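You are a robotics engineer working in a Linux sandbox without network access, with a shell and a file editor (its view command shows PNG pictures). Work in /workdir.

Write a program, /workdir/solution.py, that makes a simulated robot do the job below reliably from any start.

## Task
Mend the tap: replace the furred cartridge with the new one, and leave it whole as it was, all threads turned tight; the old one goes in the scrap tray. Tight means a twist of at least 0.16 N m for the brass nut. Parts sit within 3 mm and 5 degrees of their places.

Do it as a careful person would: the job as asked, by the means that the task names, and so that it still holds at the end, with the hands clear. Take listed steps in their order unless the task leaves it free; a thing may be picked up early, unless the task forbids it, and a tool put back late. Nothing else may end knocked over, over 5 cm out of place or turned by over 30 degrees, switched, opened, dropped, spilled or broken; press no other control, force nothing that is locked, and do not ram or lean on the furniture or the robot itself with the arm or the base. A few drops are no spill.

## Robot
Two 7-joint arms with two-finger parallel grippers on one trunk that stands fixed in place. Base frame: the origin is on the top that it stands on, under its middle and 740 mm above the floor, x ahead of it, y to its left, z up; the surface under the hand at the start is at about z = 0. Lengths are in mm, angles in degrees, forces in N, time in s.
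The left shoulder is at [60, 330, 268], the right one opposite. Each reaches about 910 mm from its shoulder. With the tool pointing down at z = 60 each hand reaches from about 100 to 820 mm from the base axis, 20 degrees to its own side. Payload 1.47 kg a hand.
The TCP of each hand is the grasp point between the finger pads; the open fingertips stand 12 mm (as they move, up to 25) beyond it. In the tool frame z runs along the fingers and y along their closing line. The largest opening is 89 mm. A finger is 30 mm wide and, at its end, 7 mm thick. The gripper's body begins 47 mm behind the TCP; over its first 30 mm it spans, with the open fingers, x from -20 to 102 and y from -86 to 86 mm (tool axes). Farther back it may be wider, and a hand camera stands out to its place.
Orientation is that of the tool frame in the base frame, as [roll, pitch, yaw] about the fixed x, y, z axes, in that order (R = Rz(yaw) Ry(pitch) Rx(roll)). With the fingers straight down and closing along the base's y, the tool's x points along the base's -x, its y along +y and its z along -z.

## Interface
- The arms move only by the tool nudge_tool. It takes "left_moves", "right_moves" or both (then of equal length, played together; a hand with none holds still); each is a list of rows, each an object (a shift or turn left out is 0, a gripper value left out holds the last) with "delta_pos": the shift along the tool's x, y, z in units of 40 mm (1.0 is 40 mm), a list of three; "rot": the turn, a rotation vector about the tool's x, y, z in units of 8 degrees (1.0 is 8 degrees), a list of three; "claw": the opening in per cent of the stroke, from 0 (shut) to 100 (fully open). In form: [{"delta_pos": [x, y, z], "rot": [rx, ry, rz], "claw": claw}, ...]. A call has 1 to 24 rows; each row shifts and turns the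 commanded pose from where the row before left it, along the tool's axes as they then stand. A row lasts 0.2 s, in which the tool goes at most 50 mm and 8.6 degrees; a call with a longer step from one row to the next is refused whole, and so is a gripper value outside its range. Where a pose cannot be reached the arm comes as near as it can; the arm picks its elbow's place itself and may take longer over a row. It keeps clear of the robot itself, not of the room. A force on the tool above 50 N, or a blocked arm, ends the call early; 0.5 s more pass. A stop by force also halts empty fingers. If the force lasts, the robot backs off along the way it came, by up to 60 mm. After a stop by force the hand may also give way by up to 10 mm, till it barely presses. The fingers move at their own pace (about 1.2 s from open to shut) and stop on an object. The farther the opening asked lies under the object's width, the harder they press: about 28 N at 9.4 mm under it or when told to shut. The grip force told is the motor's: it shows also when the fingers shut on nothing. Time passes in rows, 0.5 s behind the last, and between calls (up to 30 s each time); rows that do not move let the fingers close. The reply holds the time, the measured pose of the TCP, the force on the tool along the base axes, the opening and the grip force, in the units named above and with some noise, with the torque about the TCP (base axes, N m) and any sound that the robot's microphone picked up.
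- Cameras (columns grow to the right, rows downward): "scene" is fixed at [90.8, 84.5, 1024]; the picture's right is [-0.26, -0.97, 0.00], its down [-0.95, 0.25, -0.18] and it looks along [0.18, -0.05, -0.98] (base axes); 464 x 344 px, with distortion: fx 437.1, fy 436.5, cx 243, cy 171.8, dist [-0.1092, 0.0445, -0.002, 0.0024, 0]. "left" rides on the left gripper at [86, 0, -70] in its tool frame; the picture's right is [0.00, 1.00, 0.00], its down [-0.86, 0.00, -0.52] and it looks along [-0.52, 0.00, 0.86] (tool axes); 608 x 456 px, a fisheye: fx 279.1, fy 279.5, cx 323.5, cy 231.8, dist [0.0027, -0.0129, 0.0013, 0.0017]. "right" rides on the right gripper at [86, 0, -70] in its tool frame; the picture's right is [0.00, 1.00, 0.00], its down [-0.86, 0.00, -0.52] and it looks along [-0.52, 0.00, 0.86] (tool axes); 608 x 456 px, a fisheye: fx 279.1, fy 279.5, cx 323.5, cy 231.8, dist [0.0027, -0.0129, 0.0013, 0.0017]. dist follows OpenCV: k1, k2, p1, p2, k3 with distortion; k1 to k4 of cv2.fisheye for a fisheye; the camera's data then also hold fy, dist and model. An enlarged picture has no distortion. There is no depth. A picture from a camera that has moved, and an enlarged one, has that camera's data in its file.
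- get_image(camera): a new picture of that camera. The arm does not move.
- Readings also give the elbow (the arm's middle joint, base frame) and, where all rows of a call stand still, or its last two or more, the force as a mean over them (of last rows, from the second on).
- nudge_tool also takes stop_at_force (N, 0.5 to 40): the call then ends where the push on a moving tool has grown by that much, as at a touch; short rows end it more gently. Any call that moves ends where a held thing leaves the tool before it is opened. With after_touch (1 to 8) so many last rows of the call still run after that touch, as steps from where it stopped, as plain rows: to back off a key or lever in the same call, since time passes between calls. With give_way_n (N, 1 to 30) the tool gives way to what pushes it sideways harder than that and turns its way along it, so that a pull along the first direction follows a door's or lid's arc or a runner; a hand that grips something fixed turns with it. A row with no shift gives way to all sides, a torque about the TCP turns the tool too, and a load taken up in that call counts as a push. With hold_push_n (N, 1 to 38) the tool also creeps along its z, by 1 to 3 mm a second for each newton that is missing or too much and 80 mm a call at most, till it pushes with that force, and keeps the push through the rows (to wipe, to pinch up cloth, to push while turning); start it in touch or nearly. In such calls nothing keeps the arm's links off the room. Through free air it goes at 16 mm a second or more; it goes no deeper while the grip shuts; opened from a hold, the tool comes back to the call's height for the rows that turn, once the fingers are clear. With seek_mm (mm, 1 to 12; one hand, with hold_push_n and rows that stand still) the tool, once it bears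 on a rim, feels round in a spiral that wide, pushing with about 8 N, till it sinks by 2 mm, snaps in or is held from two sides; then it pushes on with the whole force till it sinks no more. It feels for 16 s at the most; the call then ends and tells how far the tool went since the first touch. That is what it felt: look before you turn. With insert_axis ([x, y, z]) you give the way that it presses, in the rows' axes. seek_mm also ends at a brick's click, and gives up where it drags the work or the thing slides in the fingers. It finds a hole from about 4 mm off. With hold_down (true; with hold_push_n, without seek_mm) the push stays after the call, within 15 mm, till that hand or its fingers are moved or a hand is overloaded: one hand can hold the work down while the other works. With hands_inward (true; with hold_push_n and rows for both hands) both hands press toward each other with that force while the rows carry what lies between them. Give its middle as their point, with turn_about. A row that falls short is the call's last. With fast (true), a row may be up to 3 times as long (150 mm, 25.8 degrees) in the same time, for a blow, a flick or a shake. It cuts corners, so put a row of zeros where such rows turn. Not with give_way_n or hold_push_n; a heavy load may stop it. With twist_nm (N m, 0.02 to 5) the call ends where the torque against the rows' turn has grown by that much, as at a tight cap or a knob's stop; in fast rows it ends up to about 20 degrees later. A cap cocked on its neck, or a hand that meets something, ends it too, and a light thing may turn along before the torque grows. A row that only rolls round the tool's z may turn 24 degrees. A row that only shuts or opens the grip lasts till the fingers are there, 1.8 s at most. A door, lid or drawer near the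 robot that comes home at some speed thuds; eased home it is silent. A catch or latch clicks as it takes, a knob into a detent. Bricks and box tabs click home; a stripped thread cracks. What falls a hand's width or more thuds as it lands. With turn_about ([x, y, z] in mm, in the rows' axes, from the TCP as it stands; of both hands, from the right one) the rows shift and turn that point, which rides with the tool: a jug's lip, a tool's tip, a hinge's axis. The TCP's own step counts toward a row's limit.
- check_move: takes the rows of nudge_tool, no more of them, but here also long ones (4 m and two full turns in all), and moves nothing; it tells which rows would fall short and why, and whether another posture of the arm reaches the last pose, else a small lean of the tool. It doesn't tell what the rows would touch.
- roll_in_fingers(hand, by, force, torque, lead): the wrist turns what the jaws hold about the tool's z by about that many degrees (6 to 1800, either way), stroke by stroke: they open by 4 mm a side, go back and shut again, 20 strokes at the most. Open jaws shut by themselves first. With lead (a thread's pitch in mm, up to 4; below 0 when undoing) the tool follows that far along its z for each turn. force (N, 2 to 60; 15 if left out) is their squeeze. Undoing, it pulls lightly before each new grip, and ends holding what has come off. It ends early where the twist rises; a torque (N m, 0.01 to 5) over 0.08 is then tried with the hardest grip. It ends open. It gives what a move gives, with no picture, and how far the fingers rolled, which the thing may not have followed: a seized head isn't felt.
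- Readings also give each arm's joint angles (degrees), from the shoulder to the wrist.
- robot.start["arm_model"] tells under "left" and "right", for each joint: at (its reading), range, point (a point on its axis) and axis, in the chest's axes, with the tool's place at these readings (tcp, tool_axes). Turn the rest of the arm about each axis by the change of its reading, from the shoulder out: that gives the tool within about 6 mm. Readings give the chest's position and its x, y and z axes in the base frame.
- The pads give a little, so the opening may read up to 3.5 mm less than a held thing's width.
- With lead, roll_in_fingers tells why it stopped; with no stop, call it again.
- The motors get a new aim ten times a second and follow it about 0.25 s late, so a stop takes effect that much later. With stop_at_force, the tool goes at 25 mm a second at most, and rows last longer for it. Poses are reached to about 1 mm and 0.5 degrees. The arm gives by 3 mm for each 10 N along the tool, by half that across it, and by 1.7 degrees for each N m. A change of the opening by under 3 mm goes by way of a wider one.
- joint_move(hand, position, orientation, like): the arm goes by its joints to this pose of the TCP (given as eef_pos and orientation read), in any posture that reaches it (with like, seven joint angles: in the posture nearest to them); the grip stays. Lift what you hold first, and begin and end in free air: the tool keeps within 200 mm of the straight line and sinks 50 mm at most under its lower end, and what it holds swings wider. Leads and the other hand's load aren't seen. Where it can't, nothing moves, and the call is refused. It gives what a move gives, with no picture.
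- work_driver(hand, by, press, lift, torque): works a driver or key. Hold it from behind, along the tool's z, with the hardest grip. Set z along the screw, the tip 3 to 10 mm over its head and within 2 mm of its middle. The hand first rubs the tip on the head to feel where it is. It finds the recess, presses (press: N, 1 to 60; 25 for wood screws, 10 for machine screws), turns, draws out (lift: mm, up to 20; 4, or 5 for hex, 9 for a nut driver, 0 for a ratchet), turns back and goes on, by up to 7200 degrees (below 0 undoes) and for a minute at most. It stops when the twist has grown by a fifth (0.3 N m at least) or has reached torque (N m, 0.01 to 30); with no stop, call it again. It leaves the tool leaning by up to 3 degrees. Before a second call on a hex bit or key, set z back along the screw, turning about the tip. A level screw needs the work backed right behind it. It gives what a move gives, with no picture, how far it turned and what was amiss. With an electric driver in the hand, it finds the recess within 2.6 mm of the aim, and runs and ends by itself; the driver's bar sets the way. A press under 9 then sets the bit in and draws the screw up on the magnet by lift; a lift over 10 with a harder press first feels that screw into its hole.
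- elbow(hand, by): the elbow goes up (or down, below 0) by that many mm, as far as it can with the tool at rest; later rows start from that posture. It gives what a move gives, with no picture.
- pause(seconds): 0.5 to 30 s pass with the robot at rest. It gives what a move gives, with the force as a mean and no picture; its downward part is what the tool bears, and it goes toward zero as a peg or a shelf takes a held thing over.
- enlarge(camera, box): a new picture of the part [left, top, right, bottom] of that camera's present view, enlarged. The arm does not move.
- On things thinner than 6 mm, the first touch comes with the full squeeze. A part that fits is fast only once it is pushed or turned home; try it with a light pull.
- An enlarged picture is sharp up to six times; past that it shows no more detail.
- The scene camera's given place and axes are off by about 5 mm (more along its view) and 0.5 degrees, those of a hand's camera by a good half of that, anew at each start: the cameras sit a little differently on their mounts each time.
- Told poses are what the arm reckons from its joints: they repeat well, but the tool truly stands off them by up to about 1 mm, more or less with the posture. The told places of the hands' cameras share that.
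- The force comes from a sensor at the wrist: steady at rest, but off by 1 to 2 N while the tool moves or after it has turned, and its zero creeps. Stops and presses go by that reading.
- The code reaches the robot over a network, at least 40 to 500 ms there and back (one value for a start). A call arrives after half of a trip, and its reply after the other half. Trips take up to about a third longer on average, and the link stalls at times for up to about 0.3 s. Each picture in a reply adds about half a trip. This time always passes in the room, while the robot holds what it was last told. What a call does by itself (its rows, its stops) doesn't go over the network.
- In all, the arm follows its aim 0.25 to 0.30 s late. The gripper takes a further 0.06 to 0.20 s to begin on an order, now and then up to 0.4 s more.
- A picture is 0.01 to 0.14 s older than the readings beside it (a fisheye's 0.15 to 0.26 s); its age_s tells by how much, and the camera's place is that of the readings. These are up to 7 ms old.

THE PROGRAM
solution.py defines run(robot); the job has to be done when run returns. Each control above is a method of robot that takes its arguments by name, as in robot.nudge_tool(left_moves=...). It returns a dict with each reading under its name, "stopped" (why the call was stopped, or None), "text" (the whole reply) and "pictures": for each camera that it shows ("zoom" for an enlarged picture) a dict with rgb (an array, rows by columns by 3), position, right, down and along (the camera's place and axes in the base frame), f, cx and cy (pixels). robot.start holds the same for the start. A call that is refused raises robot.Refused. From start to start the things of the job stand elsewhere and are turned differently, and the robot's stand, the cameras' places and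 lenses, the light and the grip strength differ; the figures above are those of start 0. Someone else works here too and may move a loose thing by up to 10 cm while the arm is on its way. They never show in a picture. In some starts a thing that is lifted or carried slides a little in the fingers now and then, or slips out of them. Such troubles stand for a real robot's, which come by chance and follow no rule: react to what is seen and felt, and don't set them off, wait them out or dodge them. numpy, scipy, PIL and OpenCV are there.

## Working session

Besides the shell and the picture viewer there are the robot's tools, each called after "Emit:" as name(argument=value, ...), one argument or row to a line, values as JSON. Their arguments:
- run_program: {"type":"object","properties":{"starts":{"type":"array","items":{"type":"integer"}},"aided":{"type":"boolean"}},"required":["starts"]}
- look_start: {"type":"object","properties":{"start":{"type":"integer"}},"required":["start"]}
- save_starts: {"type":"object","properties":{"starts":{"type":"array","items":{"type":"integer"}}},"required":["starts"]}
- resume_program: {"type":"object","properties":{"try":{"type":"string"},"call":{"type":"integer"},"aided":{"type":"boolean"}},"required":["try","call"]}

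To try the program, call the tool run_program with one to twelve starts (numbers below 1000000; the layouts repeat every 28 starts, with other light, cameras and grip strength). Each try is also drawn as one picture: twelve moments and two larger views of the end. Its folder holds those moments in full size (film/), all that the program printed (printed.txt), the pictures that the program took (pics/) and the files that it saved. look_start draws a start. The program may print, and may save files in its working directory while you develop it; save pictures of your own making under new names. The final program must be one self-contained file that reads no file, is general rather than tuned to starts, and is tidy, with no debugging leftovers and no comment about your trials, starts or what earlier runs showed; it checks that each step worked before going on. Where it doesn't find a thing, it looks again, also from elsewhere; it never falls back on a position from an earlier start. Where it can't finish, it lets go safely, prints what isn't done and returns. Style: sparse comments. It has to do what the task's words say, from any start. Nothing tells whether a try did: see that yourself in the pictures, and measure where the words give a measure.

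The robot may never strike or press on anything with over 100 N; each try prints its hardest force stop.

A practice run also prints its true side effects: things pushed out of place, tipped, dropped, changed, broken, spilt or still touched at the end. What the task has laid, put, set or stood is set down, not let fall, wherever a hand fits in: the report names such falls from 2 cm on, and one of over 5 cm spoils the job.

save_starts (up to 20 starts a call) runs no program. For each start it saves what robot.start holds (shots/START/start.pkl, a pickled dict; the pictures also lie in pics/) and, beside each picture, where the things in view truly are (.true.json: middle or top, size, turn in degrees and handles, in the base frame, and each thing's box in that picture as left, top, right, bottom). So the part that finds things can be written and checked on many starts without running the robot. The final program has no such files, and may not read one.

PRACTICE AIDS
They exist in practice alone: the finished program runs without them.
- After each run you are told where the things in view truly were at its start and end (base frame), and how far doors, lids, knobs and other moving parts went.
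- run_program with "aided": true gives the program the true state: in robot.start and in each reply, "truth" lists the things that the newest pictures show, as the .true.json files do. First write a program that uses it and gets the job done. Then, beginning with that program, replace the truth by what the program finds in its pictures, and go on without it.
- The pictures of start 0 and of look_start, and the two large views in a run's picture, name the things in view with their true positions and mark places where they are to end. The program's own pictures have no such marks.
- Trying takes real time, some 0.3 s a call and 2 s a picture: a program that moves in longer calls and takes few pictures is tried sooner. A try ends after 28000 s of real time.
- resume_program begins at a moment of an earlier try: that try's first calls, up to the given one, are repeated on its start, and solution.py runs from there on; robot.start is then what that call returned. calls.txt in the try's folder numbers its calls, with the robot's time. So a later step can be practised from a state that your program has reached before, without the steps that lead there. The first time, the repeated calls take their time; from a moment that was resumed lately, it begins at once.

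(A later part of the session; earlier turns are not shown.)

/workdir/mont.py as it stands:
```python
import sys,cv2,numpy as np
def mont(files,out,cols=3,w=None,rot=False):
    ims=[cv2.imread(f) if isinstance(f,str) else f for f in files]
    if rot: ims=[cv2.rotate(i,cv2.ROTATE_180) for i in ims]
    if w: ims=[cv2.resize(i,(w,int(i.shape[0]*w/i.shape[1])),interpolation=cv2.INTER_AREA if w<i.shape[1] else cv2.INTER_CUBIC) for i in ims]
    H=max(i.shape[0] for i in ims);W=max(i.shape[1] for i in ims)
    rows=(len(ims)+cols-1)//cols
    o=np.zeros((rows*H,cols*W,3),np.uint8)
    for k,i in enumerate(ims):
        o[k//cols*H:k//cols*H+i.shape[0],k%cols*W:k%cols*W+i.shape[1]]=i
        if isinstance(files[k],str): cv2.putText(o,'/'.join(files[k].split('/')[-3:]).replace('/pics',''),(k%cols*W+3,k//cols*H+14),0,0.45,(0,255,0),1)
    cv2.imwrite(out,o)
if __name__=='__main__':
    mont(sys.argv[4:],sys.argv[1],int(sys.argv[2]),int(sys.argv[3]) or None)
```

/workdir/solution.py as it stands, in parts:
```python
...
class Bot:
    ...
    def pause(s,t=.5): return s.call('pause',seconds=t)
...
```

View /workdir/runs/013_start0/film.png

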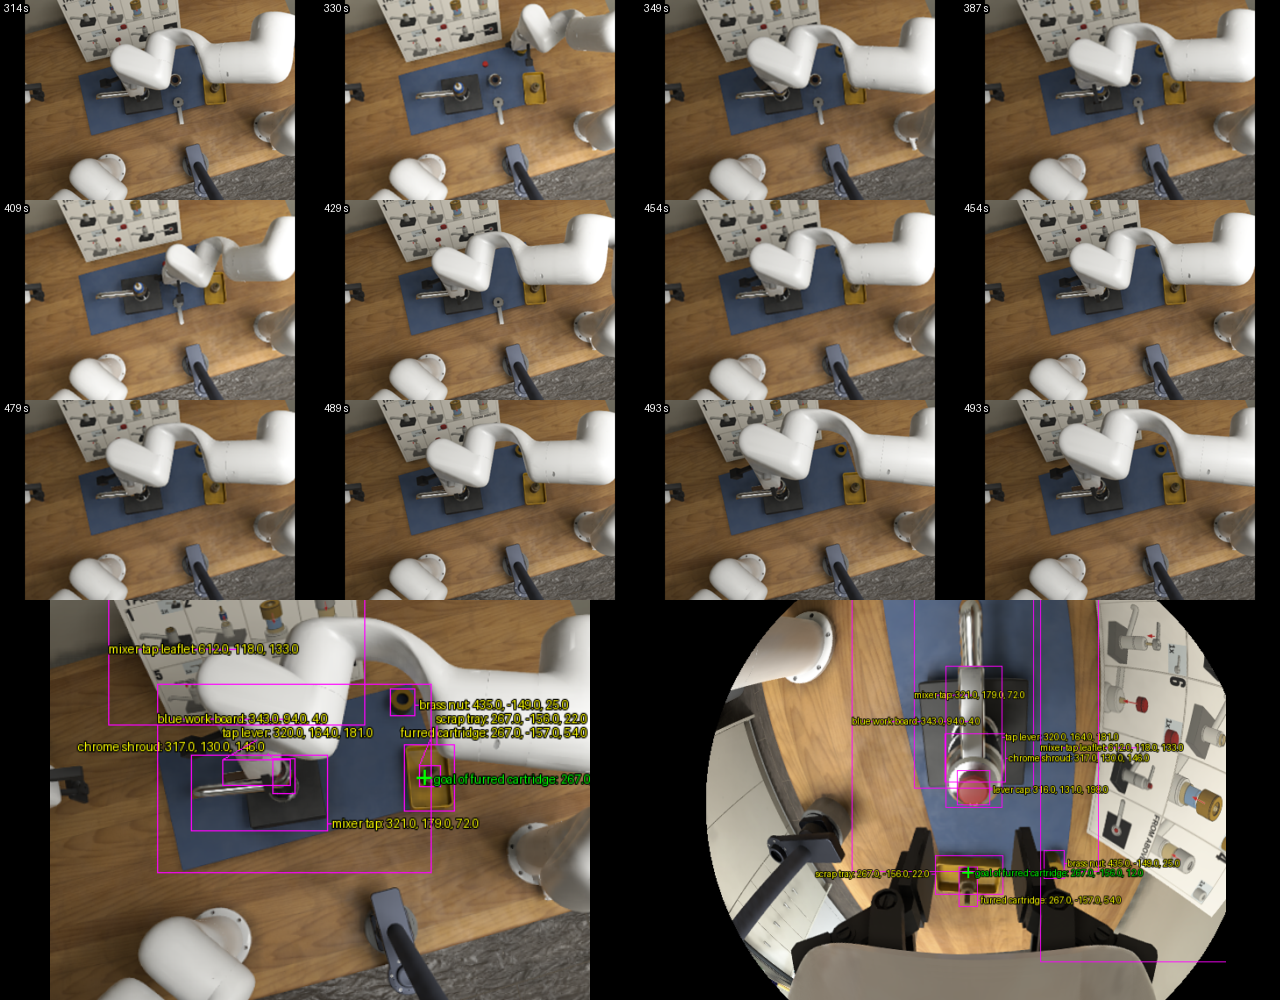

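```bash
cd /workdir; python3 - <<'E'
import pickle,numpy as np
from lib import *
for i in range(14):
    s=pickle.load(open(f'shots/{i}/start.pkl','rb'))
    h='right'
    p=np.array(s[h+'_eef_pos']);R=Rot.from_euler('xyz',s[h+'_orientation'],degrees=True).as_matrix()
    c=s['pictures'][h]
    print(i,p,s[h+'_orientation'],s['left_eef_pos'],s['left_orientation'],R.T@(c['position']-p),R.T@c['along'],R.T@c['right'],c['rgb'].shape,c['f'],c['cx'],c['cy'],c.get('model'),s['right_joint angles'],s['arm_model']['right']['point'][0],s['chest position'],s['pictures']['scene']['position'],s['pictures']['scene']['rgb'].shape)
E
python3 mont.py v/b.png 4 450 $(for i in 0 1 2 3 4 5 6 7 8 9 10 11 12 13; do echo shots/$i/pics/000_right.png; done)
```

```text
0 [390.9 -10.9 398.2] [-180.0, 0.0, -179.9] [338.2, 315.8, 389.0] [180.0, 0.0, -179.9] [ 86.7    0.05 -70.6 ] [-0.52  0.    0.86] [ 0.  1. -0.] (456, 608, 3) 279.1 323.5 231.8 fisheye [38.5, -2.0, 5.3, 91.2, 0.2, 90.8, -136.3] [60.0, -330.0, 0.0] [0.1, -0.1, 268.1] [  90.8   84.5 1024. ] (344, 464, 3)
1 [462.8   7.5 335.7] [-180.0, 0.0, -180.0] [297.7, 254.5, 400.4] [-179.9, 0.0, -180.0] [ 86.   -0.8 -70.6] [-0.52 -0.    0.86] [-0.  1.  0.] (456, 608, 3) 279.1 323.5 231.8 fisheye [29.4, 9.6, 11.9, 87.7, -2.0, 82.9, -138.7] [60.0, -330.0, 0.0] [0.2, -0.1, 267.9] [ 18.8 -52.9 986.9] (344, 464, 3)
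2 [ 364.  -145.6  414. ] [180.0, 0.0, 180.0] [360.9, 150.9, 352.5] [180.0, 0.0, -180.0] [ 86.1   0.3 -70.2] [-0.52  0.    0.86] [-0.  1. -0.] (456, 608, 3) 279.1 323.5 231.8 fisheye [57.4, -22.9, -19.3, 107.2, -7.4, 94.5, -141.0] [60.0, -330.0, 0.0] [0.0, -0.1, 268.0] [ 27.9 154.2 926.1] (344, 464, 3)
3 [ 327.3 -329.9  356.9] [-180.0, 0.0, 180.0] [294.5, 444.1, 406.1] [-179.9, 0.1, 180.0] [ 86.1   0.3 -70.5] [-0.52  0.    0.86] [-0.  1. -0.] (456, 608, 3) 279.1 323.5 231.8 fisheye [82.0, -67.6, -36.9, 126.1, -36.7, 111.8, -129.4] [60.0, -330.0, 0.0] [-0.1, -0.0, 267.9] [-230.7 -498.   733.7] (344, 464, 3)
4 [380.  -94.8 406.3] [180.0, 0.2, -180.0] [341.9, 189.7, 387.4] [179.9, -0.1, -180.0] [ 86.15  -0.4  -70.4 ] [-0.52 -0.    0.86] [-0.  1. -0.] (456, 608, 3) 279.1 323.5 231.8 fisheye [43.8, -14.0, -6.2, 102.2, -1.6, 91.6, -142.2] [60.0, -330.0, 0.0] [0.1, 0.0, 267.8] [  90.  -649.8  513.6] (344, 464, 3)
5 [392.   -3.2 393.7] [180.0, 0.0, 180.0] [373.1, 464.1, 387.1] [-180.0, 0.0, -179.9] [ 86.6  -0.6 -70.5] [-0.52  0.    0.86] [-0.  1. -0.] (456, 608, 3) 279.1 323.5 231.8 fisheye [38.4, -1.0, 6.0, 90.8, 0.1, 90.1, -135.6] [60.0, -330.0, 0.0] [-0.2, 0.1, 267.6] [ 81.2  74.9 984.6] (344, 464, 3)
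6 [ 371.3 -123.5  404.7] [-179.8, -0.1, 180.0] [403.3, 226.9, 314.9] [180.0, 0.0, -180.0] [ 86.72  -0.04 -70.05] [-0.52  0.    0.86] [-0.  1. -0.] (456, 608, 3) 279.1 323.5 231.8 fisheye [55.8, -19.2, -17.3, 106.2, -5.7, 92.4, -140.8] [60.0, -330.0, 0.0] [0.1, -0.1, 268.1] [  66.  -182.1  954.2] (344, 464, 3)
7 [317.  -46.3 372.2] [180.0, 0.0, 180.0] [374.5, 270.6, 347.2] [180.0, 0.0, 179.8] [ 85.7   0.2 -70.3] [-0.52  0.    0.86] [-0.  1. -0.] (456, 608, 3) 279.1 323.5 231.8 fisheye [41.9, -18.0, 4.8, 111.5, 1.5, 86.4, -133.6] [60.0, -330.0, 0.0] [0.0, -0.1, 267.8] [-94.7  14.2 786.9] (344, 464, 3)
8 [387.   57.4 327.3] [-180.0, 0.0, 180.0] [363.5, 527.8, 332.1] [180.0, 0.0, 180.0] [ 86.2   0.4 -70.5] [-0.52 -0.    0.86] [0. 1. 0.] (456, 608, 3) 279.1 323.5 231.8 fisheye [43.7, 5.6, 6.6, 94.0, -0.7, 80.5, -129.7] [60.0, -330.0, 0.0] [-0.0, 0.1, 268.1] [-194.1 -291.5  749. ] (344, 464, 3)
9 [383.1 -79.7 321.8] [-179.9, 0.0, -179.9] [390.3, 247.9, 352.7] [-180.0, 0.0, 180.0] [ 85.8   -0.07 -70.5 ] [-0.52  0.    0.86] [-0.  1. -0.] (456, 608, 3) 279.1 323.5 231.8 fisheye [44.1, -13.7, -5.6, 115.9, -1.4, 77.9, -141.1] [60.0, -330.0, 0.0] [0.1, -0.0, 268.0] [-91.6 558.  703.3] (344, 464, 3)
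10 [462.1 -24.5 322.9] [180.0, 0.0, -180.0] [262.4, 675.8, 374.5] [-180.0, 0.0, -180.0] [ 86.8  -0.1 -70.4] [-0.52 -0.    0.86] [0. 1. 0.] (456, 608, 3) 279.1 323.5 231.8 fisheye [27.8, 5.1, 9.9, 95.4, -0.9, 79.6, -142.1] [60.0, -330.0, 0.0] [0.0, -0.1, 267.9] [  91.2  314.6 1087. ] (344, 464, 3)
11 [ 355.5 -163.7  338.2] [-180.0, 0.0, -179.9] [408.9, 216.9, 320.1] [-180.0, 0.0, 180.0] [ 85.9    0.15 -70.3 ] [-0.52 -0.    0.86] [-0.  1.  0.] (456, 608, 3) 279.1 323.5 231.8 fisheye [62.9, -30.7, -25.0, 124.2, -12.5, 84.2, -137.8] [60.0, -330.0, 0.0] [-0.0, 0.0, 267.9] [  6.3 135.9 974.2] (344, 464, 3)
12 [ 376.5 -109.1  370. ] [180.0, 0.0, -180.0] [380.3, 262.4, 376.3] [180.0, 0.1, 179.9] [ 85.7  -0.4 -70.7] [-0.52  0.    0.86] [ 0.  1. -0.] (456, 608, 3) 279.1 323.5 231.8 fisheye [52.9, -18.1, -14.7, 111.3, -4.5, 86.2, -140.7] [60.0, -330.0, 0.0] [-0.0, 0.1, 267.9] [ -21.5  246.  1287.9] (344, 464, 3)
13 [ 377.5 -103.3  404.8] [-180.0, 0.0, -180.0] [331.9, 207.7, 386.1] [-180.0, 0.0, -179.9] [ 85.9  -0.1 -70.6] [-0.52  0.    0.86] [ 0.  1. -0.] (456, 608, 3) 279.1 323.5 231.8 fisheye [51.9, -15.7, -13.3, 103.6, -3.6, 91.7, -141.0] [60.0, -330.0, 0.0] [-0.0, -0.0, 268.0] [-85.4  93.4 952.5] (344, 464, 3)
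```

View /workdir/v/b.png

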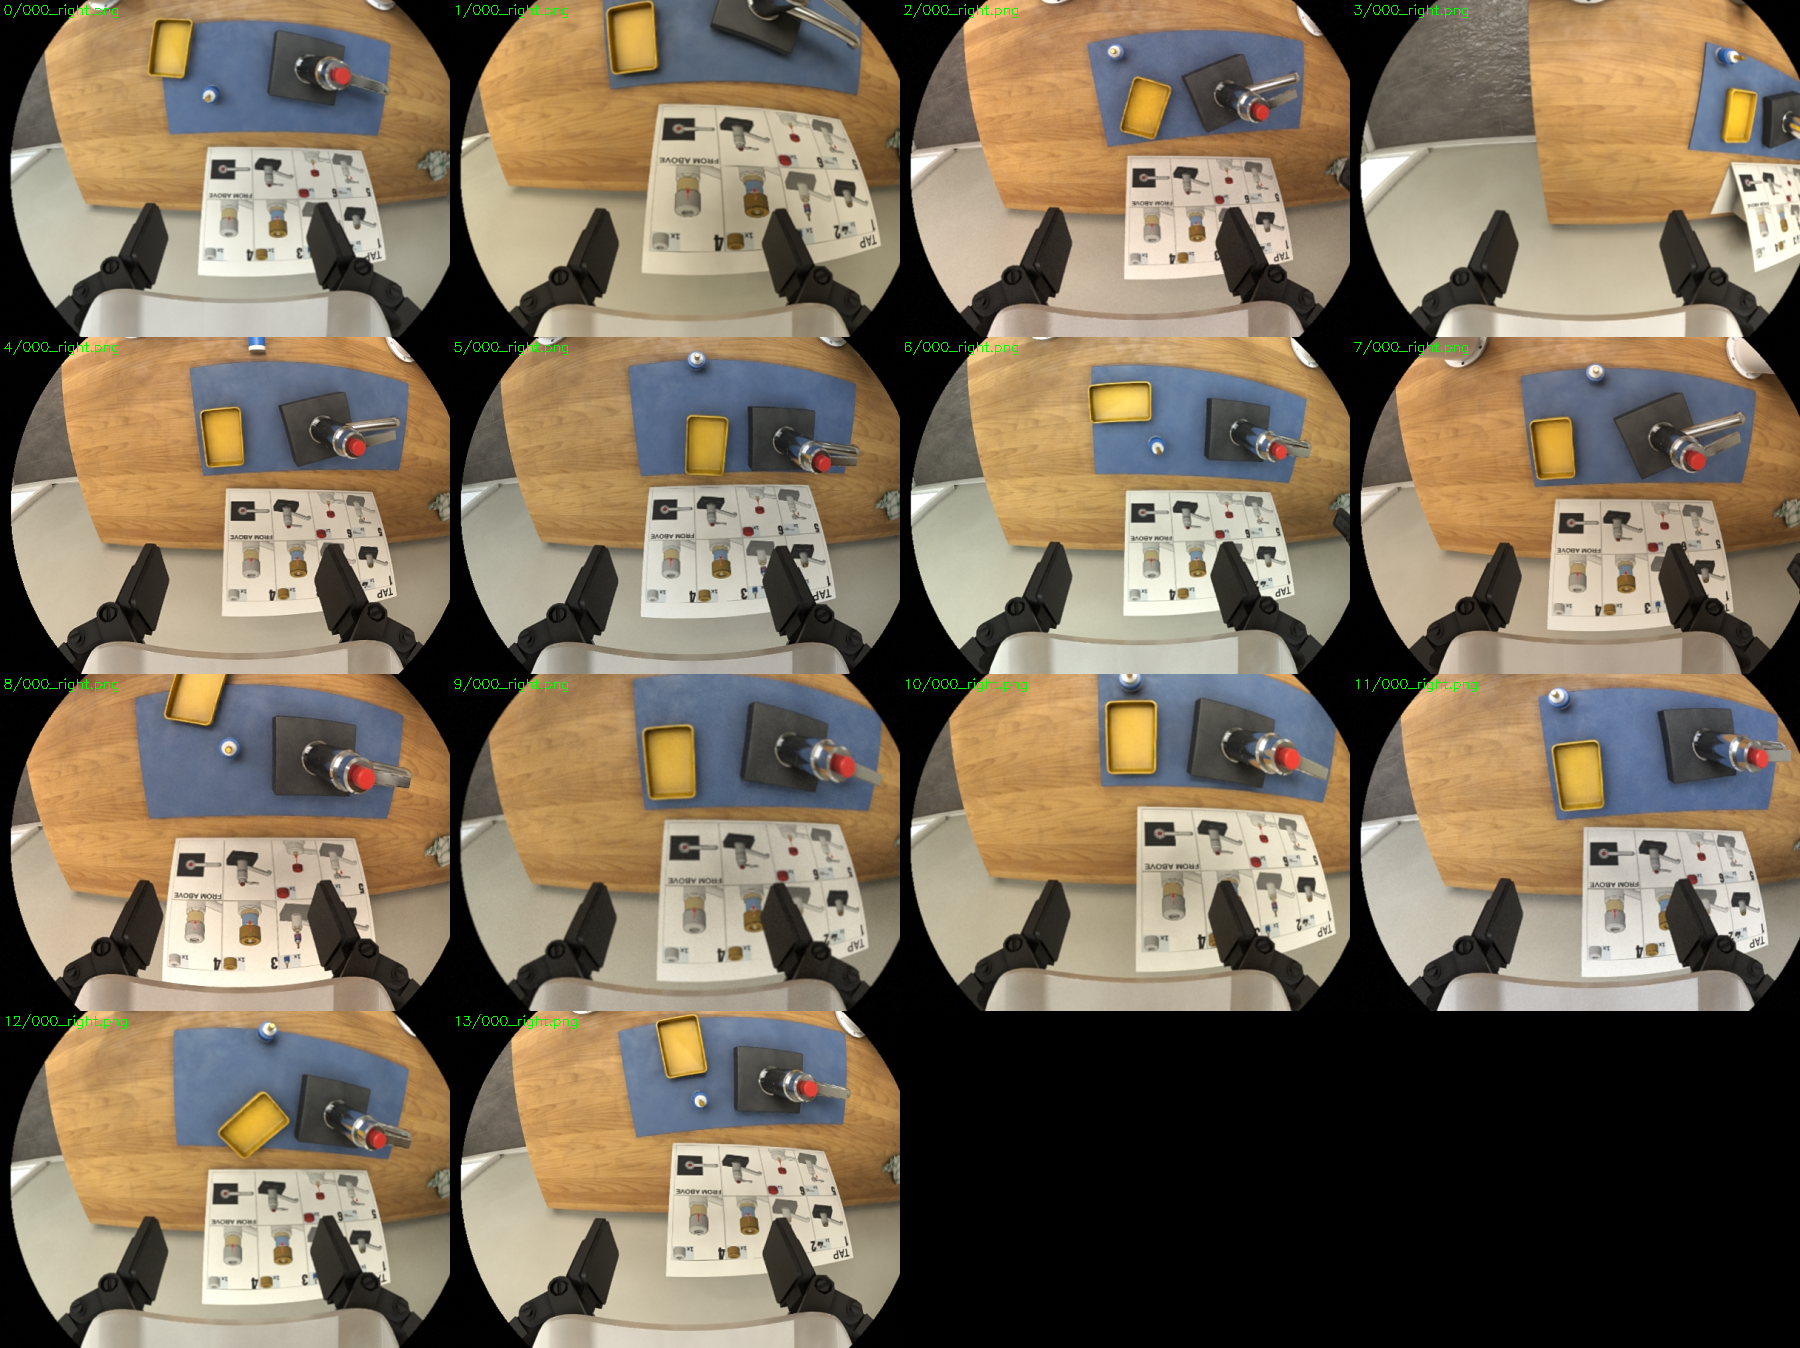

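```bash
cd /workdir; df -h . | tail -1; mkdir -p src; cat > src/aided.py <<'E'
import pickle
import cv2
import numpy as np
from scipy.spatial.transform import Rotation
np.set_printoptions(precision=2,suppress=True,linewidth=160)
UP=np.array([0,0,1.])
def turn(v): return Rotation.from_rotvec(np.array(v,float),degrees=True).as_matrix()
def turn_of(R): return Rotation.from_matrix(R).as_rotvec(degrees=True)
def down(yaw): return Rotation.from_euler('xyz',[180,0,180+yaw],degrees=True).as_matrix()
def tip(w): return float(np.interp(w,[0,10,24,35,44,54,70,89],[24.6,25.3,25.3,24.9,23.8,22.4,18.8,12.2]))
def project(c,P):
    d=np.asarray(P,float)-np.array(c['position'])
    x,y,z=d@np.array(c['right']),d@np.array(c['down']),d@np.array(c['along'])
    if c.get('model')=='fisheye':
        r=np.hypot(x,y)+1e-12;t=np.arctan2(r,z);k=c['dist']
        td=t*(1+k[0]*t**2+k[1]*t**4+k[2]*t**6+k[3]*t**8)
        x,y=x/r*td,y/r*td
    else: x,y=x/z,y/z
    return np.stack([c['cx']+c['f']*x,c['cy']+c.get('fy',c['f'])*y],-1)
TRUTH={};LOG=[]
class Lost(Exception): pass
class Hand:
    def __init__(s,robot,side):
        s.robot,s.side=robot,side; s.read(robot.start); s.resync(); s.lens=robot.start['pictures'][side]; s.held=None
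    def read(s,r):
        for t in r.get('truth',[]) or []:
            if 'centre' in t: TRUTH[t['name']]=t
        g=lambda k:r[s.side+'_'+k]
        if s.side+'_eef_pos' not in r: return r
        s.pos=np.array(g('eef_pos'),float);s.rot=Rotation.from_euler('xyz',g('orientation'),degrees=True).as_matrix()
        s.force=np.array(g('contact_force'));s.moment=np.array(g('moment'));s.width=g('width');s.joints=g('joint angles');s.reply=r
        return r
    def resync(s): s.aim,s.aim_rot,s.trust=s.pos.copy(),s.rot.copy(),1
    def play(s,rows,tag='',**k):
        for i in range(0,len(rows),24):
            r=s.read(s.robot.nudge_tool(**{s.side+'_moves':rows[i:i+24]},**k))
            extra=[l[:150] for l in r['text'].split('\n') if not l.startswith(('left_','right_','chest','clock','right joints','left joints'))]
            print('%6.1f %s %-6s'%(r['clock'],s.side[0],tag),s.pos,'e',s.pos-s.aim,r[s.side+'_orientation'],'F',s.force,'M',s.moment,'w',s.width,'J',[int(j) for j in s.joints],' | '.join(extra))
            if r['stopped']: s.resync();break
        if s.held and abs(s.width-s.held)>4: s.held=None;raise Lost()
        return r['stopped']
    def move(s,pos,rot=None,step=40,opening=None,free=True,**k):
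        pos=np.array(pos,float);rot=s.aim_rot if rot is None else rot
        d=pos-s.aim;w=turn_of(s.aim_rot.T@rot)
        n=max(np.linalg.norm(d)/step,np.linalg.norm(w)/8,1e-6)
        if step>6 and n>.3:
            tail=[.4,.15,.04] ;body=max(n-sum(tail),0);m=int(np.ceil(body))
            parts=np.array([body/m]*m+tail if m else tail);parts=parts/parts.sum()
        else:
            m=int(np.ceil(n));parts=np.full(m,1/m)
        rows=[];R=s.aim_rot
        for f in parts:
            rows.append({'delta_pos':(R.T@d*f/40).tolist(),'rot':(w*f/8).tolist()});R=R@turn(w*f)
        if opening is not None: rows[0]['claw']=min(100,opening/.89)
        s.aim,s.aim_rot=pos,rot
        stop=s.play(rows,'move',**k)
        if free and not stop:
            s.trust=min(s.trust+1,4)
            s.aim=s.aim+(s.pos-s.aim)/s.trust;s.aim_rot=s.aim_rot@turn(turn_of(s.aim_rot.T@s.rot)/s.trust)
        return stop
    def roll(s,deg,rise=0,step=22,**k):
        n=int(np.ceil(abs(deg)/step))
        s.aim=s.aim+UP*rise;s.aim_rot=s.aim_rot@turn([0,0,deg])
        return s.play([{'rot':[0,0,deg/n/8],'delta_pos':[0,0,-rise/n/40]}]*n,'roll',**k)
    def grip(s,mm):
        s.held=None
        s.play([{'claw':min(100,mm/.89)}],'grip')
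    def keep(s,tag,pic,r):
        q={k:v for k,v in pic.items() if k!='rgb'};q['png']=cv2.imencode('.png',pic['rgb'][...,::-1])[1]
        LOG.append(dict(tag=tag,pic=q,pos=s.pos,rot=s.rot,width=s.width,truth=r.get('truth'),has=s.side+'_eef_pos' in r))
        print('   PIC',len(LOG)-1,tag,[(t['name'].split()[-1] if 'cartridge' not in t['name'] else t['name'].split()[0],t['centre'],t['yaw'],t['tilt']) for t in r.get('truth',[]) if 'centre' in t and 'leaflet' not in t['name']])
        return pic
    def picture(s,tag):
        r=s.read(s.robot.get_image(camera=s.side));return s.keep(tag,r['pictures'][s.side],r)
    def zoom(s,tag,P,radius):
        c=dict(s.lens,position=s.pos+s.rot@[86,0,-70],right=s.rot@[0,1,0],down=s.rot@[-.856,0,-.517],along=s.rot@[-.517,0,.856])
        u,v=project(c,P);half=np.clip(c['f']*np.arctan(radius/np.linalg.norm(P-c['position'])),40,200)
        u=np.clip(u,half,608-half);v=np.clip(v,half,456-half)
        r=s.read(s.robot.enlarge(camera=s.side,box=[int(u-half),int(v-half),int(u+half),int(v+half)]))
        return s.keep(tag,r['pictures']['zoom'],r)
PARTS={'lever cap':(24,14,2.5,191),'tap lever':(44,20,2,170.7),'chrome shroud':(54,46,20,123),'brass nut':(48,33,13,127.4),'furred cartridge':(35,84,23,117),'new cartridge':(35,84,23,117)}
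def foot(name):
    t=TRUTH[name];c=np.array(t['centre'],float);c[2]-=PARTS[name][1]/2
    if name=='tap lever':
        a=np.radians(t['yaw']);c[:2]+=34*np.array([np.cos(a),np.sin(a)])
    return c
def job(robot):
    L,H=Hand(robot,'left'),Hand(robot,'right')
    L.move([260,540,400],down(0))
    H.move([320,-40,390],down(0)@turn([0,-10,0]))
    H.picture('survey')
    A=foot('lever cap')*[1,1,0];yaw=TRUTH['lever cap']['yaw'];R=down(yaw)
    for dy,z in ((70,300),(-70,300),(-140,270),(0,300)):
        H.move(A+UP*z,down(yaw+dy),opening=60);H.zoom('calib',A+UP*195,75 if dy==0 else 45)
    H.picture('tapwide')
    tray=np.array(TRUTH['scrap tray']['centre']);new=foot('new cartridge');board=TRUTH['blue work board']
    taken=[(A[:2],150),(tray[:2],120),(new[:2],130)]
    a=np.radians(board['yaw']);ax=np.array([[np.cos(a),np.sin(a)],[-np.sin(a),np.cos(a)]])
    def spot(name):
        best=None
        for x in range(170,440,10):
            for y in range(-380,int(A[1])-165,10):
                p=np.array([x,y]);e=(np.abs(ax@(p-board['centre'][:2]))-[280,130]).max()
                if abs(e)<36 or np.linalg.norm(p-[60,-330])<300: continue
                pts=[p]+([p-ax_t*60] if name=='tap lever' else [])
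                if any(np.linalg.norm(q-c)<r for c,r in taken for q in pts): continue
                d=np.linalg.norm(p-A[:2])
                if best is None or d<best[0]: best=(d,np.array([x,y,8. if e<0 else 0.]),pts)
        taken.extend((q,80) for q in best[2]);return best[1]
    ax_t=np.array([np.cos(np.radians(yaw)),np.sin(np.radians(yaw))])
    def hold(name): return PARTS[name][2]+tip(PARTS[name][0])
    def take(name,rot,expect):
        w=PARTS[name][0];g=hold(name)
        for i in range(3):
            H.move([*expect[:2],H.aim[2]],rot,opening=w+20)
            H.move(expect+UP*(g+max(PARTS[name][1]+35-g+25,60)),rot)
            H.zoom('find '+name,expect+UP*PARTS[name][1]*.7,w/2+28)
            p=foot(name)
            if np.linalg.norm(p-expect)<8:break
            print('MOVED',name,p-expect);expect=p;H.move([*H.aim[:2],270])
        if TRUTH[name]['tilt']>10: raise RuntimeError('tilted')
        if expect[2]>100:p[2]=expect[2]
        H.move(p+UP*g,rot,step=20)
        H.grip(0);H.held=w
        if abs(H.width-w)>4: raise Lost()
    def lift(name,z):
        H.move([*H.aim[:2],H.aim[2]+(8 if name=='lever cap' else 30)],step=2 if name=='lever cap' else 5,free=False)
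        H.move([*H.aim[:2],z],step=25)
    def inhand(name):
        H.zoom('held '+name,H.pos+UP*(PARTS[name][1]/2-hold(name)),max(PARTS[name])*0+max(PARTS[name][:2])/2+14)
    def put(name,p,rot):
        H.move([*p[:2],H.aim[2]],rot)
        H.move(p+UP*(hold(name)+50),rot)
        inhand(name)
        H.move(p+UP*(hold(name)+9),rot,step=20)
        H.move(p+UP*(hold(name)-8),step=1.5,stop_at_force=3)
        H.grip(PARTS[name][0]+18)
        H.move([*H.aim[:2],270])
    def retry(f):
        for i in range(3):
            try: return f()
            except Lost:
                print('LOST');H.read(robot.pause(seconds=1));H.picture('lost');H.grip(70);H.move([*H.aim[:2],330]);H.picture('lost')
        raise RuntimeError('lost')
    spots={}
    def remove(name,dest):
        def f():
            p=foot(name) if name in seen else A+UP*PARTS[name][3]
            seen.add(name)
            take(name,R,p)
            if name=='brass nut' and p[2]>100: undo()
            lift(name,215+hold(name));put(name,dest(),R)
        retry(f)
    seen=set()
    def undo():
        H.grip(62);z=H.aim[2];H.roll(110-H.joints[6])
        for i in range(10):
            H.grip(0);H.roll(-240,1.0);z+=1
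            if i>=3:
                keep=H.aim.copy(),H.aim_rot
                if not H.move(H.aim+UP*4,step=1,stop_at_force=4,free=False):
                    H.held=48;print('FREE after',i+1);H.move(H.aim+UP*12,step=3);H.roll(-(H.joints[6]-j0));H.move(H.aim,R);return
                H.move(*keep,step=2,free=False)
            H.grip(62);H.resync();H.move(A+UP*z,step=2);H.roll(240)
    j0=H.joints[6]
    for name in ('lever cap','tap lever','chrome shroud','brass nut'):
        spots[name]=spot(name);remove(name,lambda:spots[name])
    def tray_spot():
        H.move([*tray[:2],H.aim[2]]);H.picture('tray');return np.array([*TRUTH['scrap tray']['centre'][:2],TRUTH['scrap tray']['foot_top_z'][0]+4])
    remove('furred cartridge',tray_spot)
    spots['new cartridge']=new
    for name in ('new cartridge','brass nut','chrome shroud','tap lever','lever cap'):
        def f():
            take(name,R if name!='tap lever' else down(TRUTH[name]['yaw']),foot(name) if name+'2' in seen else spots[name]);seen.add(name+'2')
            lift(name,215+hold(name))
            H.move(A+UP*(215+hold(name))+R@[-25,0,0],R)
            inhand(name)
            off=foot(name)-H.pos;print('OFFSET',name,R.T@off,TRUTH[name]['tilt'],TRUTH[name]['yaw']-yaw)
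            H.zoom('target '+name,A+UP*(135 if name=='new cartridge' else 185),45)
            goal=A+UP*PARTS[name][3]-off*[1,1,0]+UP*hold(name)
            top=(135 if name=='new cartridge' else 201)+hold(name)+5
            H.move([*goal[:2],H.aim[2]],R,step=10);H.move([*goal[:2],top],R,step=10)
            H.move(goal-UP*5,step=2.5 if name!='lever cap' else 1,stop_at_force=4,free=False)
            print('SEAT',name,H.pos[2]-goal[2])
            if name=='lever cap':
                H.move(H.aim-UP*8,step=.5,free=False)
            H.grip(PARTS[name][0]+16);H.resync()
            if name=='brass nut': tighten()
            H.move([*H.aim[:2],270],R if name!='brass nut' else None)
            if name=='brass nut': H.roll(j0-H.joints[6])
        retry(f)
    H.move(A+UP*300,R);H.zoom('end',A+UP*195,75)
def run(robot):
    try: job(robot)
    finally: pickle.dump(LOG,open('log.pkl','wb'))
E
python3 - <<'E'
s=open('/workdir/src/aided.py').read()
s=s.replace("""    j0=H.joints[6]
""","""    def tighten():
        z=132.5+hold('brass nut')
        H.move(A+UP*z,step=2);H.roll(-130-H.joints[6])
        for i in range(9):
            H.grip(0)
            if i==0: H.move(H.aim-UP*1.2,step=1,free=False)
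            stop=H.roll(240,-1,step=10,twist_nm=.07);z-=1
            if stop:
                for k in range(20):
                    H.roll(3,step=1.5)
                    if H.moment[2]>.3: break
                H.grip(62);H.resync();return
            H.grip(62);H.resync();H.move(A+UP*z,step=2);H.roll(-240)
    j0=H.joints[6]
""")
open('/workdir/src/aided.py','w').write(s)
E
cp src/aided.py solution.py; python3 -m py_compile solution.py
```

```text
/dev/vda        252G  1.5G   80G   2% /
```

Emit:
run_program(
  starts=[2,5,6,8],
  aided=true,
)

```text
start 2: the program crashed; ended at 43 s after 26 calls; force stops 0; side effects: none; picture: runs/014_start2/film.png
truly, at the start (base frame, mm): mixer tap middle [318.0, 83.0, 72.0], turned -62.0 degrees; new cartridge middle [261.0, -197.0, 50.0], turned 48.0 degrees; chrome shroud middle [341.0, 41.0, 146.0], turned -62.0 degrees; tap lever middle [325.0, 71.0, 181.0], turned -62.0 degrees; lever cap middle [341.0, 41.0, 198.0], turned -62.0 degrees; scrap tray top [388.0, -137.0, 12.0], turned 74.0 degrees; blue work board middle [325.0, 30.0, 4.0], turned -82.0 degrees; mixer tap leaflet middle [615.0, 30.0, 133.0], turned -90.0 degrees; scrap tray middle [388.0, -137.0, 22.0], turned 74.0 degrees
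truly, at the end (base frame, mm): mixer tap middle [318.0, 83.0, 72.0], turned -62.0 degrees; new cartridge middle [261.0, -197.0, 50.0], turned 48.0 degrees; chrome shroud middle [341.0, 41.0, 146.0], turned -62.0 degrees; tap lever middle [325.0, 71.0, 180.0], turned -62.0 degrees; lever cap middle [390.0, -279.0, 7.0], turned -62.0 degrees; furred cartridge middle [340.0, 41.0, 159.0], turned -62.0 degrees; scrap tray top [388.0, -137.0, 12.0], turned 74.0 degrees; scrap tray middle [388.0, -137.0, 22.0], turned 74.0 degrees; blue work board middle [325.0, 30.0, 4.0], turned -82.0 degrees; mixer tap leaflet middle [615.0, 30.0, 133.0], turned -90.0 degrees
] e [ 0.   -0.48  0.95] [-179.9, 0.2, 117.8] F [0.6 0.7 2.4] M [0.04 0.06 0.01] w 24.0 J [51, 0, 1, 118, 0, 61, -64] heard: pop
  28.4 r move   [340.8  40.5 226.6] e [-0.1  -0.27 -0.15] [-179.8, 0.2, 117.8] F [0.2 0.3 0.5] M [-0.01  0.08  0.  ] w 24.0 J [51, 0, 1, 117, 0, 63, -64] 
  29.8 r move   [340.9  40.7 243.1] e [ 0.   -0.07  0.3 ] [-179.8, 0.2, 117.8] F [0.1 0.1 0.2] M [0.01 0.06 0.02] w 24.0 J [51, -1, 1, 115, 0, 65, -64] 
  32.7 r move   [ 390.7 -280.9  242.4] e [ 0.7  -0.9  -0.47] [-179.9, -0.3, 118.0] F [0.2 0.  0.3] M [0.03 0.1  0.01] w 24.0 J [34, -29, -22, 139, -11, 68, -99] 
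  34.8 r move   [ 389.5 -280.1   78.1] e [-0.5 -0.1  0.3] [-179.8, -0.3, 118.1] F [0.1 0.2 0.8] M [0.01 0.07 0.01] w 24.0 J [35, -10, -28, 155, -8, 34, -103] 
   PIC 7 held lever cap [('tap', [318.0, 83.0, 72.0], -62.0, 0), ('new', [261.0, -197.0, 50.0], 48.0, 0), ('shroud', [341.0, 41.0, 146.0], -62.0, 0), ('lever', [325.0, 71.0, 180.0], -62.0, 2), ('cap', [389.0, -280.0, 58.0], -62.0, 0), ('tray', [388.0, -137.0, 22.0], 74.0, 0), ('board', [325.0, 30.0, 4.0], -82.0, 0)]
  36.7 r move   [ 389.7 -280.    37.2] e [-0.3  0.   0.4] [-179.9, 0.1, 118.1] F [0.3 0.5 0.8] M [-0.05  0.1   0.01] w 24.0 J [37, -1, -29, 156, -2, 24, -107] 
  39.1 r move   [ 390.4 -279.9   26.9] e [0.4 0.1 7.1] [-179.9, 0.1, 118.1] F [ 0.  -0.1 -0.2] M [0.03 0.   0.  ] w 24.0 J [38, 0, -29, 156, 0, 22, -109] stopped in row 9 (right hand): the force on the tool changed by as much as was asked; the commanded pose now lies on the row's line, as far along as t
  40.4 r grip   [ 390.4 -279.9   26.9] e [0. 0. 0.] [-179.9, 0.1, 118.0] F [ 0.   0.  -0.3] M [0.02 0.01 0.  ] w 41.9 J [38, 0, -29, 156, 0, 22, -109] 
  42.9 r move   [ 389.9 -280.6  270. ] e [-0.5 -0.7  0. ] [-179.9, 0.1, 118.1] F [ 0.2 -0.3 -0.3] M [ 0.05  0.02 -0.01] w 41.9 J [33, -30, -20, 136, -10, 72, -99] 
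Traceback (most recent call last):
  File "solution.py", line 207, in run
    try: job(robot)
         ~~~^^^^^^^
  File "solution.py", line 180, in job
    spots[name]=spot(name);remove(name,lambda:spots[name])
                ~~~~^^^^^^
  File "solution.py", line 109, in spot
    taken.extend((q,80) for q in best[2]);return best[1]
                                 ~~~~^^^
TypeError: 'NoneType' object is not subscriptable

start 5: the program ran to its end; ended at 498 s after 228 calls; force stops 0; side effects: none; picture: runs/014_start5/film.png
truly, at the start (base frame, mm): mixer tap middle [379.0, 247.0, 72.0], turned -85.0 degrees; new cartridge middle [230.0, 8.0, 50.0], turned -106.0 degrees; chrome shroud middle [384.0, 200.0, 146.0], turned -85.0 degrees; tap lever middle [381.0, 234.0, 181.0], turned -85.0 degrees; lever cap middle [384.0, 200.0, 198.0], turned -85.0 degrees; scrap tray top [411.0, 30.0, 12.0], turned -92.0 degrees; scrap tray middle [411.0, 30.0, 22.0], turned -92.0 degrees; mixer tap leaflet middle [609.0, 110.0, 133.0], turned -88.0 degrees; blue work board middle [346.0, 151.0, 4.0], turned -87.0 degrees
truly, at the end (base frame, mm): mixer tap middle [379.0, 247.0, 72.0], turned -85.0 degrees; new cartridge middle [384.0, 200.0, 159.0], turned -100.0 degrees; chrome shroud middle [384.0, 200.0, 146.0], turned -86.0 degrees; tap lever middle [381.0, 234.0, 181.0], turned -84.0 degrees; lever cap middle [384.0, 200.0, 198.0], turned -85.0 degrees; furred cartridge middle [411.0, 30.0, 54.0], turned -84.0 degrees; scrap tray top [412.0, 30.0, 12.0], turned -92.0 degrees; blue work board middle [346.0, 151.0, 4.0], turned -87.0 degrees; mixer tap leaflet middle [609.0, 110.0, 133.0], turned -88.0 degrees; scrap tray middle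 [412.0, 30.0, 22.0], turned -92.0 degrees
 -0.4 -0.5] M [ 0.05 -0.04 -0.01] w 24.1 J [36, 28, 27, 79, -13, 75, -30] 
   PIC 30 held lever cap [('tap', [379.0, 247.0, 72.0], -85.0, 0), ('new', [384.0, 200.0, 159.0], -100.0, 0), ('shroud', [384.0, 200.0, 146.0], -86.0, 0), ('lever', [381.0, 235.0, 181.0], -85.0, 0), ('cap', [386.0, 174.0, 222.0], -85.0, 0), ('furred', [411.0, 30.0, 54.0], -84.0, 0), ('board', [346.0, 151.0, 4.0], -87.0, 0), ('tray', [412.0, 30.0, 22.0], -92.0, 0)]
OFFSET lever cap [-0.44 -0.74 27.6 ] 0 0.0
   PIC 31 target lever cap [('tap', [379.0, 247.0, 72.0], -85.0, 0), ('new', [384.0, 200.0, 159.0], -100.0, 0), ('shroud', [384.0, 200.0, 146.0], -86.0, 0), ('lever', [381.0, 235.0, 181.0], -85.0, 0), ('cap', [386.0, 174.0, 222.0], -85.0, 0), ('furred', [411.0, 30.0, 54.0], -84.0, 0), ('board', [346.0, 151.0, 4.0], -87.0, 0), ('tray', [412.0, 30.0, 22.0], -92.0, 0)]
 481.3 r move   [384.8 200.5 242.1] e [ 0.1   0.   -0.65] [-179.9, 0.0, 95.0] F [0.2 0.1 0. ] M [-0.02  0.03  0.  ] w 24.1 J [40, 33, 27, 72, -14, 78, -28] 
 483.0 r move   [384.5 200.4 233.7] e [-0.2 -0.1 -0.1] [-179.9, 0.0, 95.0] F [ 0.  -0.5 -0.1] M [0.08 0.   0.  ] w 24.1 J [39, 33, 27, 73, -14, 76, -28] 
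 487.6 r move   [384.6 200.7 220. ] e [-0.1  0.2  6.2] [-179.9, 0.0, 95.0] F [-0.5  0.   0.8] M [-0.04 -0.04 -0.01] w 24.1 J [39, 33, 27, 75, -15, 74, -28] stopped in row 18 (right hand): the force on the tool changed by as much as was asked; the commanded pose now lies on the row's line, as far along as 
SEAT lever cap 1.1999999999999886
 491.8 r move   [384.2 200.6 218.7] e [-0.4 -0.1  6.7] [180.0, -0.2, 95.0] F [-3.1 -3.5 10. ] M [-0.12  0.07 -0.01] w 24.1 J [39, 33, 27, 76, -15, 74, -28] heard: snap
 493.8 r grip   [384.2 200.6 218.7] e [-0.4 -0.1  6.7] [180.0, -0.2, 95.0] F [ 0.   0.  -0.2] M [ 0.    0.01 -0.01] w 40.0 J [39, 33, 27, 76, -15, 74, -28] 
 495.5 r move   [384.8 200.1 262.7] e [ 0.6 -0.5 -7.3] [180.0, -0.2, 95.0] F [ 0.2  0.3 -0.5] M [-0.05  0.02 -0.01] w 40.0 J [40, 33, 27, 69, -14, 80, -28] 
 497.2 r move   [384.  200.2 296.6] e [ 0.   0.2 -3.4] [179.9, 0.3, 95.0] F [-0.1  0.2 -0.5] M [-0.03 -0.02 -0.01] w 40.0 J [42, 34, 27, 61, -15, 87, -29] 
   PIC 32 end [('tap', [379.0, 247.0, 72.0], -85.0, 0), ('new', [384.0, 200.0, 159.0], -100.0, 0), ('shroud', [384.0, 200.0, 146.0], -86.0, 0), ('lever', [381.0, 234.0, 181.0], -84.0, 1), ('cap', [384.0, 200.0, 198.0], -85.0, 0), ('furred', [411.0, 30.0, 54.0], -84.0, 0), ('board', [346.0, 151.0, 4.0], -87.0, 0), ('tray', [412.0, 30.0, 22.0], -92.0, 0)]

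start 6: the program crashed; ended at 65 s after 40 calls; force stops 0; side effects: none; picture: runs/014_start6/film.png
truly, at the start (base frame, mm): mixer tap middle [345.0, 150.0, 72.0], turned -88.0 degrees; new cartridge middle [394.0, -85.0, 50.0], turned 176.0 degrees; chrome shroud middle [347.0, 103.0, 146.0], turned -88.0 degrees; tap lever middle [345.0, 137.0, 181.0], turned -88.0 degrees; lever cap middle [347.0, 103.0, 198.0], turned -88.0 degrees; scrap tray top [297.0, -164.0, 12.0], turned 1.0 degrees; mixer tap leaflet middle [613.0, 54.0, 133.0], turned -90.0 degrees; blue work board middle [346.0, 50.0, 4.0], turned -91.0 degrees; scrap tray middle [297.0, -164.0, 22.0], turned 1.0 degrees
truly, at the end (base frame, mm): mixer tap middle [345.0, 150.0, 72.0], turned -88.0 degrees; new cartridge middle [394.0, -85.0, 50.0], turned 176.0 degrees; chrome shroud middle [347.0, 103.0, 146.0], turned -88.0 degrees; tap lever middle [429.0, -346.0, 10.0], turned -88.0 degrees; lever cap middle [361.0, -270.0, 7.0], turned -88.0 degrees; furred cartridge middle [347.0, 103.0, 159.0], turned -88.0 degrees; scrap tray top [297.0, -164.0, 12.0], turned 1.0 degrees; scrap tray middle [297.0, -164.0, 22.0], turned 1.0 degrees
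1 -0.82] [-179.8, 0.3, 91.9] F [-0.4 -0.1  0. ] M [-0.01 -0.02  0.  ] w 44.1 J [57, 11, -1, 108, 0, 60, -35] 
  50.8 r move   [347.7 103.4 226.5] e [0.36 0.31 0.18] [-179.8, 0.3, 91.9] F [-0.2  0.1 -1.4] M [-0.04 -0.02 -0.01] w 44.1 J [57, 9, -1, 104, 0, 65, -35] 
  52.1 r move   [348.1 103.6 240.8] e [0.76 0.51 0.  ] [-179.8, 0.3, 91.9] F [ 0.   0.1 -1.2] M [-0.03  0.   -0.01] w 44.1 J [57, 9, -1, 103, 0, 67, -35] 
  55.7 r move   [ 428.6 -380.   239.4] e [-1.4  0.  -1.4] [-179.9, 0.0, 91.9] F [-0.1  0.1 -0.9] M [-0.04 -0.01 -0.01] w 44.1 J [35, -25, -38, 133, -16, 67, -85] 
  57.7 r move   [ 428.9 -379.5   74.9] e [-1.1  0.5 -0.9] [-179.9, -0.1, 91.9] F [-0.1  0.  -1. ] M [-0.01 -0.02 -0.01] w 44.1 J [42, -3, -50, 148, -4, 34, -96] 
   PIC 9 held tap lever [('tap', [345.0, 150.0, 72.0], -88.0, 0), ('new', [394.0, -85.0, 50.0], 176.0, 0), ('shroud', [347.0, 103.0, 146.0], -88.0, 0), ('lever', [428.0, -346.0, 59.0], -88.0, 2), ('cap', [361.0, -270.0, 7.0], -88.0, 0), ('tray', [297.0, -164.0, 22.0], 1.0, 0), ('board', [346.0, 50.0, 4.0], -91.0, 0)]
  59.5 r move   [ 429.4 -379.2   33.9] e [-0.6  0.8 -0.9] [-179.9, -0.1, 91.9] F [-0.4  0.  -0.7] M [-0.02 -0.05 -0.01] w 44.1 J [41, 7, -47, 148, 12, 26, -108] 
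  61.8 r move   [ 429.8 -379.3   24.8] e [-0.2  0.7  7. ] [-179.9, -0.1, 91.9] F [ 0.3 -0.3 -0.6] M [0.03 0.03 0.  ] w 44.1 J [39, 10, -45, 148, 17, 25, -112] stopped in row 9 (right hand): the force on the tool changed by as much as was asked; the commanded pose now lies on the row's line, as far along as t
  63.0 r grip   [ 429.7 -379.3   24.8] e [-0.1  0.   0. ] [-179.9, -0.2, 91.9] F [ 0.3 -0.3 -0.2] M [0.04 0.04 0.  ] w 62.3 J [39, 10, -45, 148, 17, 25, -112] 
  65.5 r move   [ 428.7 -379.3  269.6] e [-1.1  0.  -0.4] [-180.0, 0.0, 91.9] F [ 0.1  0.  -0.2] M [0.   0.01 0.  ] w 62.3 J [37, -26, -37, 129, -16, 72, -84] 
Traceback (most recent call last):
  File "solution.py", line 207, in run
    try: job(robot)
         ~~~^^^^^^^
  File "solution.py", line 180, in job
    spots[name]=spot(name);remove(name,lambda:spots[name])
                ~~~~^^^^^^
  File "solution.py", line 109, in spot
    taken.extend((q,80) for q in best[2]);return best[1]
                                 ~~~~^^^
TypeError: 'NoneType' object is not subscriptable

start 8: the program ran to its end; ended at 403 s after 229 calls; force stops 0; side effects: none; picture: runs/014_start8/film.png
truly, at the start (base frame, mm): mixer tap middle [335.0, 243.0, 72.0], turned -88.0 degrees; new cartridge middle [327.0, 45.0, 50.0], turned -17.0 degrees; chrome shroud middle [337.0, 196.0, 146.0], turned -88.0 degrees; tap lever middle [336.0, 230.0, 181.0], turned -88.0 degrees; lever cap middle [337.0, 196.0, 198.0], turned -88.0 degrees; scrap tray top [215.0, -11.0, 12.0], turned 74.0 degrees; mixer tap leaflet middle [615.0, 130.0, 133.0], turned -90.0 degrees; blue work board middle [336.0, 144.0, 4.0], turned -89.0 degrees; scrap tray middle [215.0, -11.0, 22.0], turned 74.0 degrees
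truly, at the end (base frame, mm): mixer tap middle [335.0, 244.0, 72.0], turned -88.0 degrees; new cartridge middle [337.0, 196.0, 159.0], turned -17.0 degrees; chrome shroud middle [337.0, 196.0, 146.0], turned -88.0 degrees; tap lever middle [335.0, 230.0, 181.0], turned -87.0 degrees; lever cap middle [337.0, 196.0, 198.0], turned -88.0 degrees; furred cartridge middle [216.0, -10.0, 54.0], turned -88.0 degrees; scrap tray top [215.0, -11.0, 12.0], turned 74.0 degrees; blue work board middle [336.0, 144.0, 4.0], turned -89.0 degrees; mixer tap leaflet middle [615.0, 130.0, 133.0], turned -90.0 degrees; scrap tray middle [215.0, -11.0, 22.0], turned 74.0 degrees
[335.0, 244.0, 72.0], -88.0, 0), ('new', [337.0, 197.0, 159.0], -17.0, 0), ('shroud', [337.0, 196.0, 146.0], -88.0, 0), ('lever', [335.0, 231.0, 180.0], -87.0, 3), ('nut', [337.0, 196.0, 144.0], -72.0, 0), ('cap', [338.0, 172.0, 221.0], -88.0, 0), ('furred', [216.0, -10.0, 54.0], -88.0, 0), ('board', [336.0, 144.0, 4.0], -89.0, 0), ('tray', [215.0, -11.0, 22.0], 74.0, 0)]
OFFSET lever cap [ 0.79  0.43 27.5 ] 0 0.0
   PIC 31 target lever cap [('tap', [335.0, 244.0, 72.0], -88.0, 0), ('new', [337.0, 197.0, 159.0], -17.0, 0), ('shroud', [337.0, 196.0, 146.0], -88.0, 0), ('lever', [335.0, 231.0, 180.0], -87.0, 3), ('nut', [337.0, 196.0, 144.0], -72.0, 0), ('cap', [338.0, 172.0, 221.0], -88.0, 0), ('furred', [216.0, -10.0, 54.0], -88.0, 0), ('board', [336.0, 144.0, 4.0], -89.0, 0), ('tray', [215.0, -11.0, 22.0], 74.0, 0)]
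 389.7 r move   [336.5 195.2 241.4] e [-0.1   0.   -1.08] [-180.0, 0.0, 92.1] F [ 0.1 -0.7 -0.9] M [0.1  0.02 0.  ] w 24.0 J [47, 25, 19, 82, -8, 73, -24] 
 391.1 r move   [336.2 195.  233.2] e [-0.4 -0.2 -0.6] [-180.0, 0.0, 92.1] F [-0.1  0.  -0.4] M [ 0.   -0.01  0.  ] w 24.0 J [47, 25, 19, 84, -8, 72, -24] 
 394.8 r move   [336.4 195.5 219.6] e [-0.2  0.3  5.8] [-180.0, 0.0, 92.1] F [0.2 0.  0.7] M [0.03 0.01 0.  ] w 24.0 J [47, 25, 19, 85, -8, 70, -24] stopped in row 16 (right hand): the force on the tool changed by as much as was asked; the commanded pose now lies on the row's line, as far along as 
SEAT lever cap 0.799999999999983
 398.6 r move   [336.7 195.5 218.4] e [0.3 0.  6.8] [179.8, -0.2, 92.1] F [-0.8 -3.7 10.3] M [-0.06  0.03  0.  ] w 24.0 J [46, 25, 19, 86, -8, 69, -24] heard: snap
 400.2 r grip   [336.7 195.4 218.3] e [ 0.3 -0.1  6.7] [179.9, -0.2, 92.1] F [-0.1 -0.1 -0.1] M [ 0.01 -0.02  0.  ] w 40.0 J [46, 25, 19, 86, -8, 69, -24] 
 401.6 r move   [335.9 195.2 263.6] e [-0.8 -0.2 -6.4] [-179.7, 0.2, 92.1] F [0.  0.1 0. ] M [-0.01  0.01 -0.01] w 40.0 J [47, 25, 19, 79, -8, 77, -24] 
 402.9 r move   [336.9 195.5 296.3] e [-0.1 -0.5 -3.7] [179.9, 0.4, 92.0] F [ 0.2 -0.5 -0.1] M [ 0.08  0.04 -0.01] w 40.0 J [48, 25, 19, 73, -8, 83, -24] 
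   PIC 32 end [('tap', [335.0, 244.0, 72.0], -88.0, 0), ('new', [337.0, 196.0, 159.0], -17.0, 0), ('shroud', [337.0, 196.0, 146.0], -88.0, 0), ('lever', [335.0, 230.0, 181.0], -87.0, 1), ('nut', [337.0, 196.0, 144.0], -72.0, 0), ('cap', [337.0, 196.0, 198.0], -88.0, 0), ('furred', [216.0, -10.0, 54.0], -88.0, 0), ('board', [336.0, 144.0, 4.0], -89.0, 0), ('tray', [215.0, -11.0, 22.0], 74.0, 0)]
```

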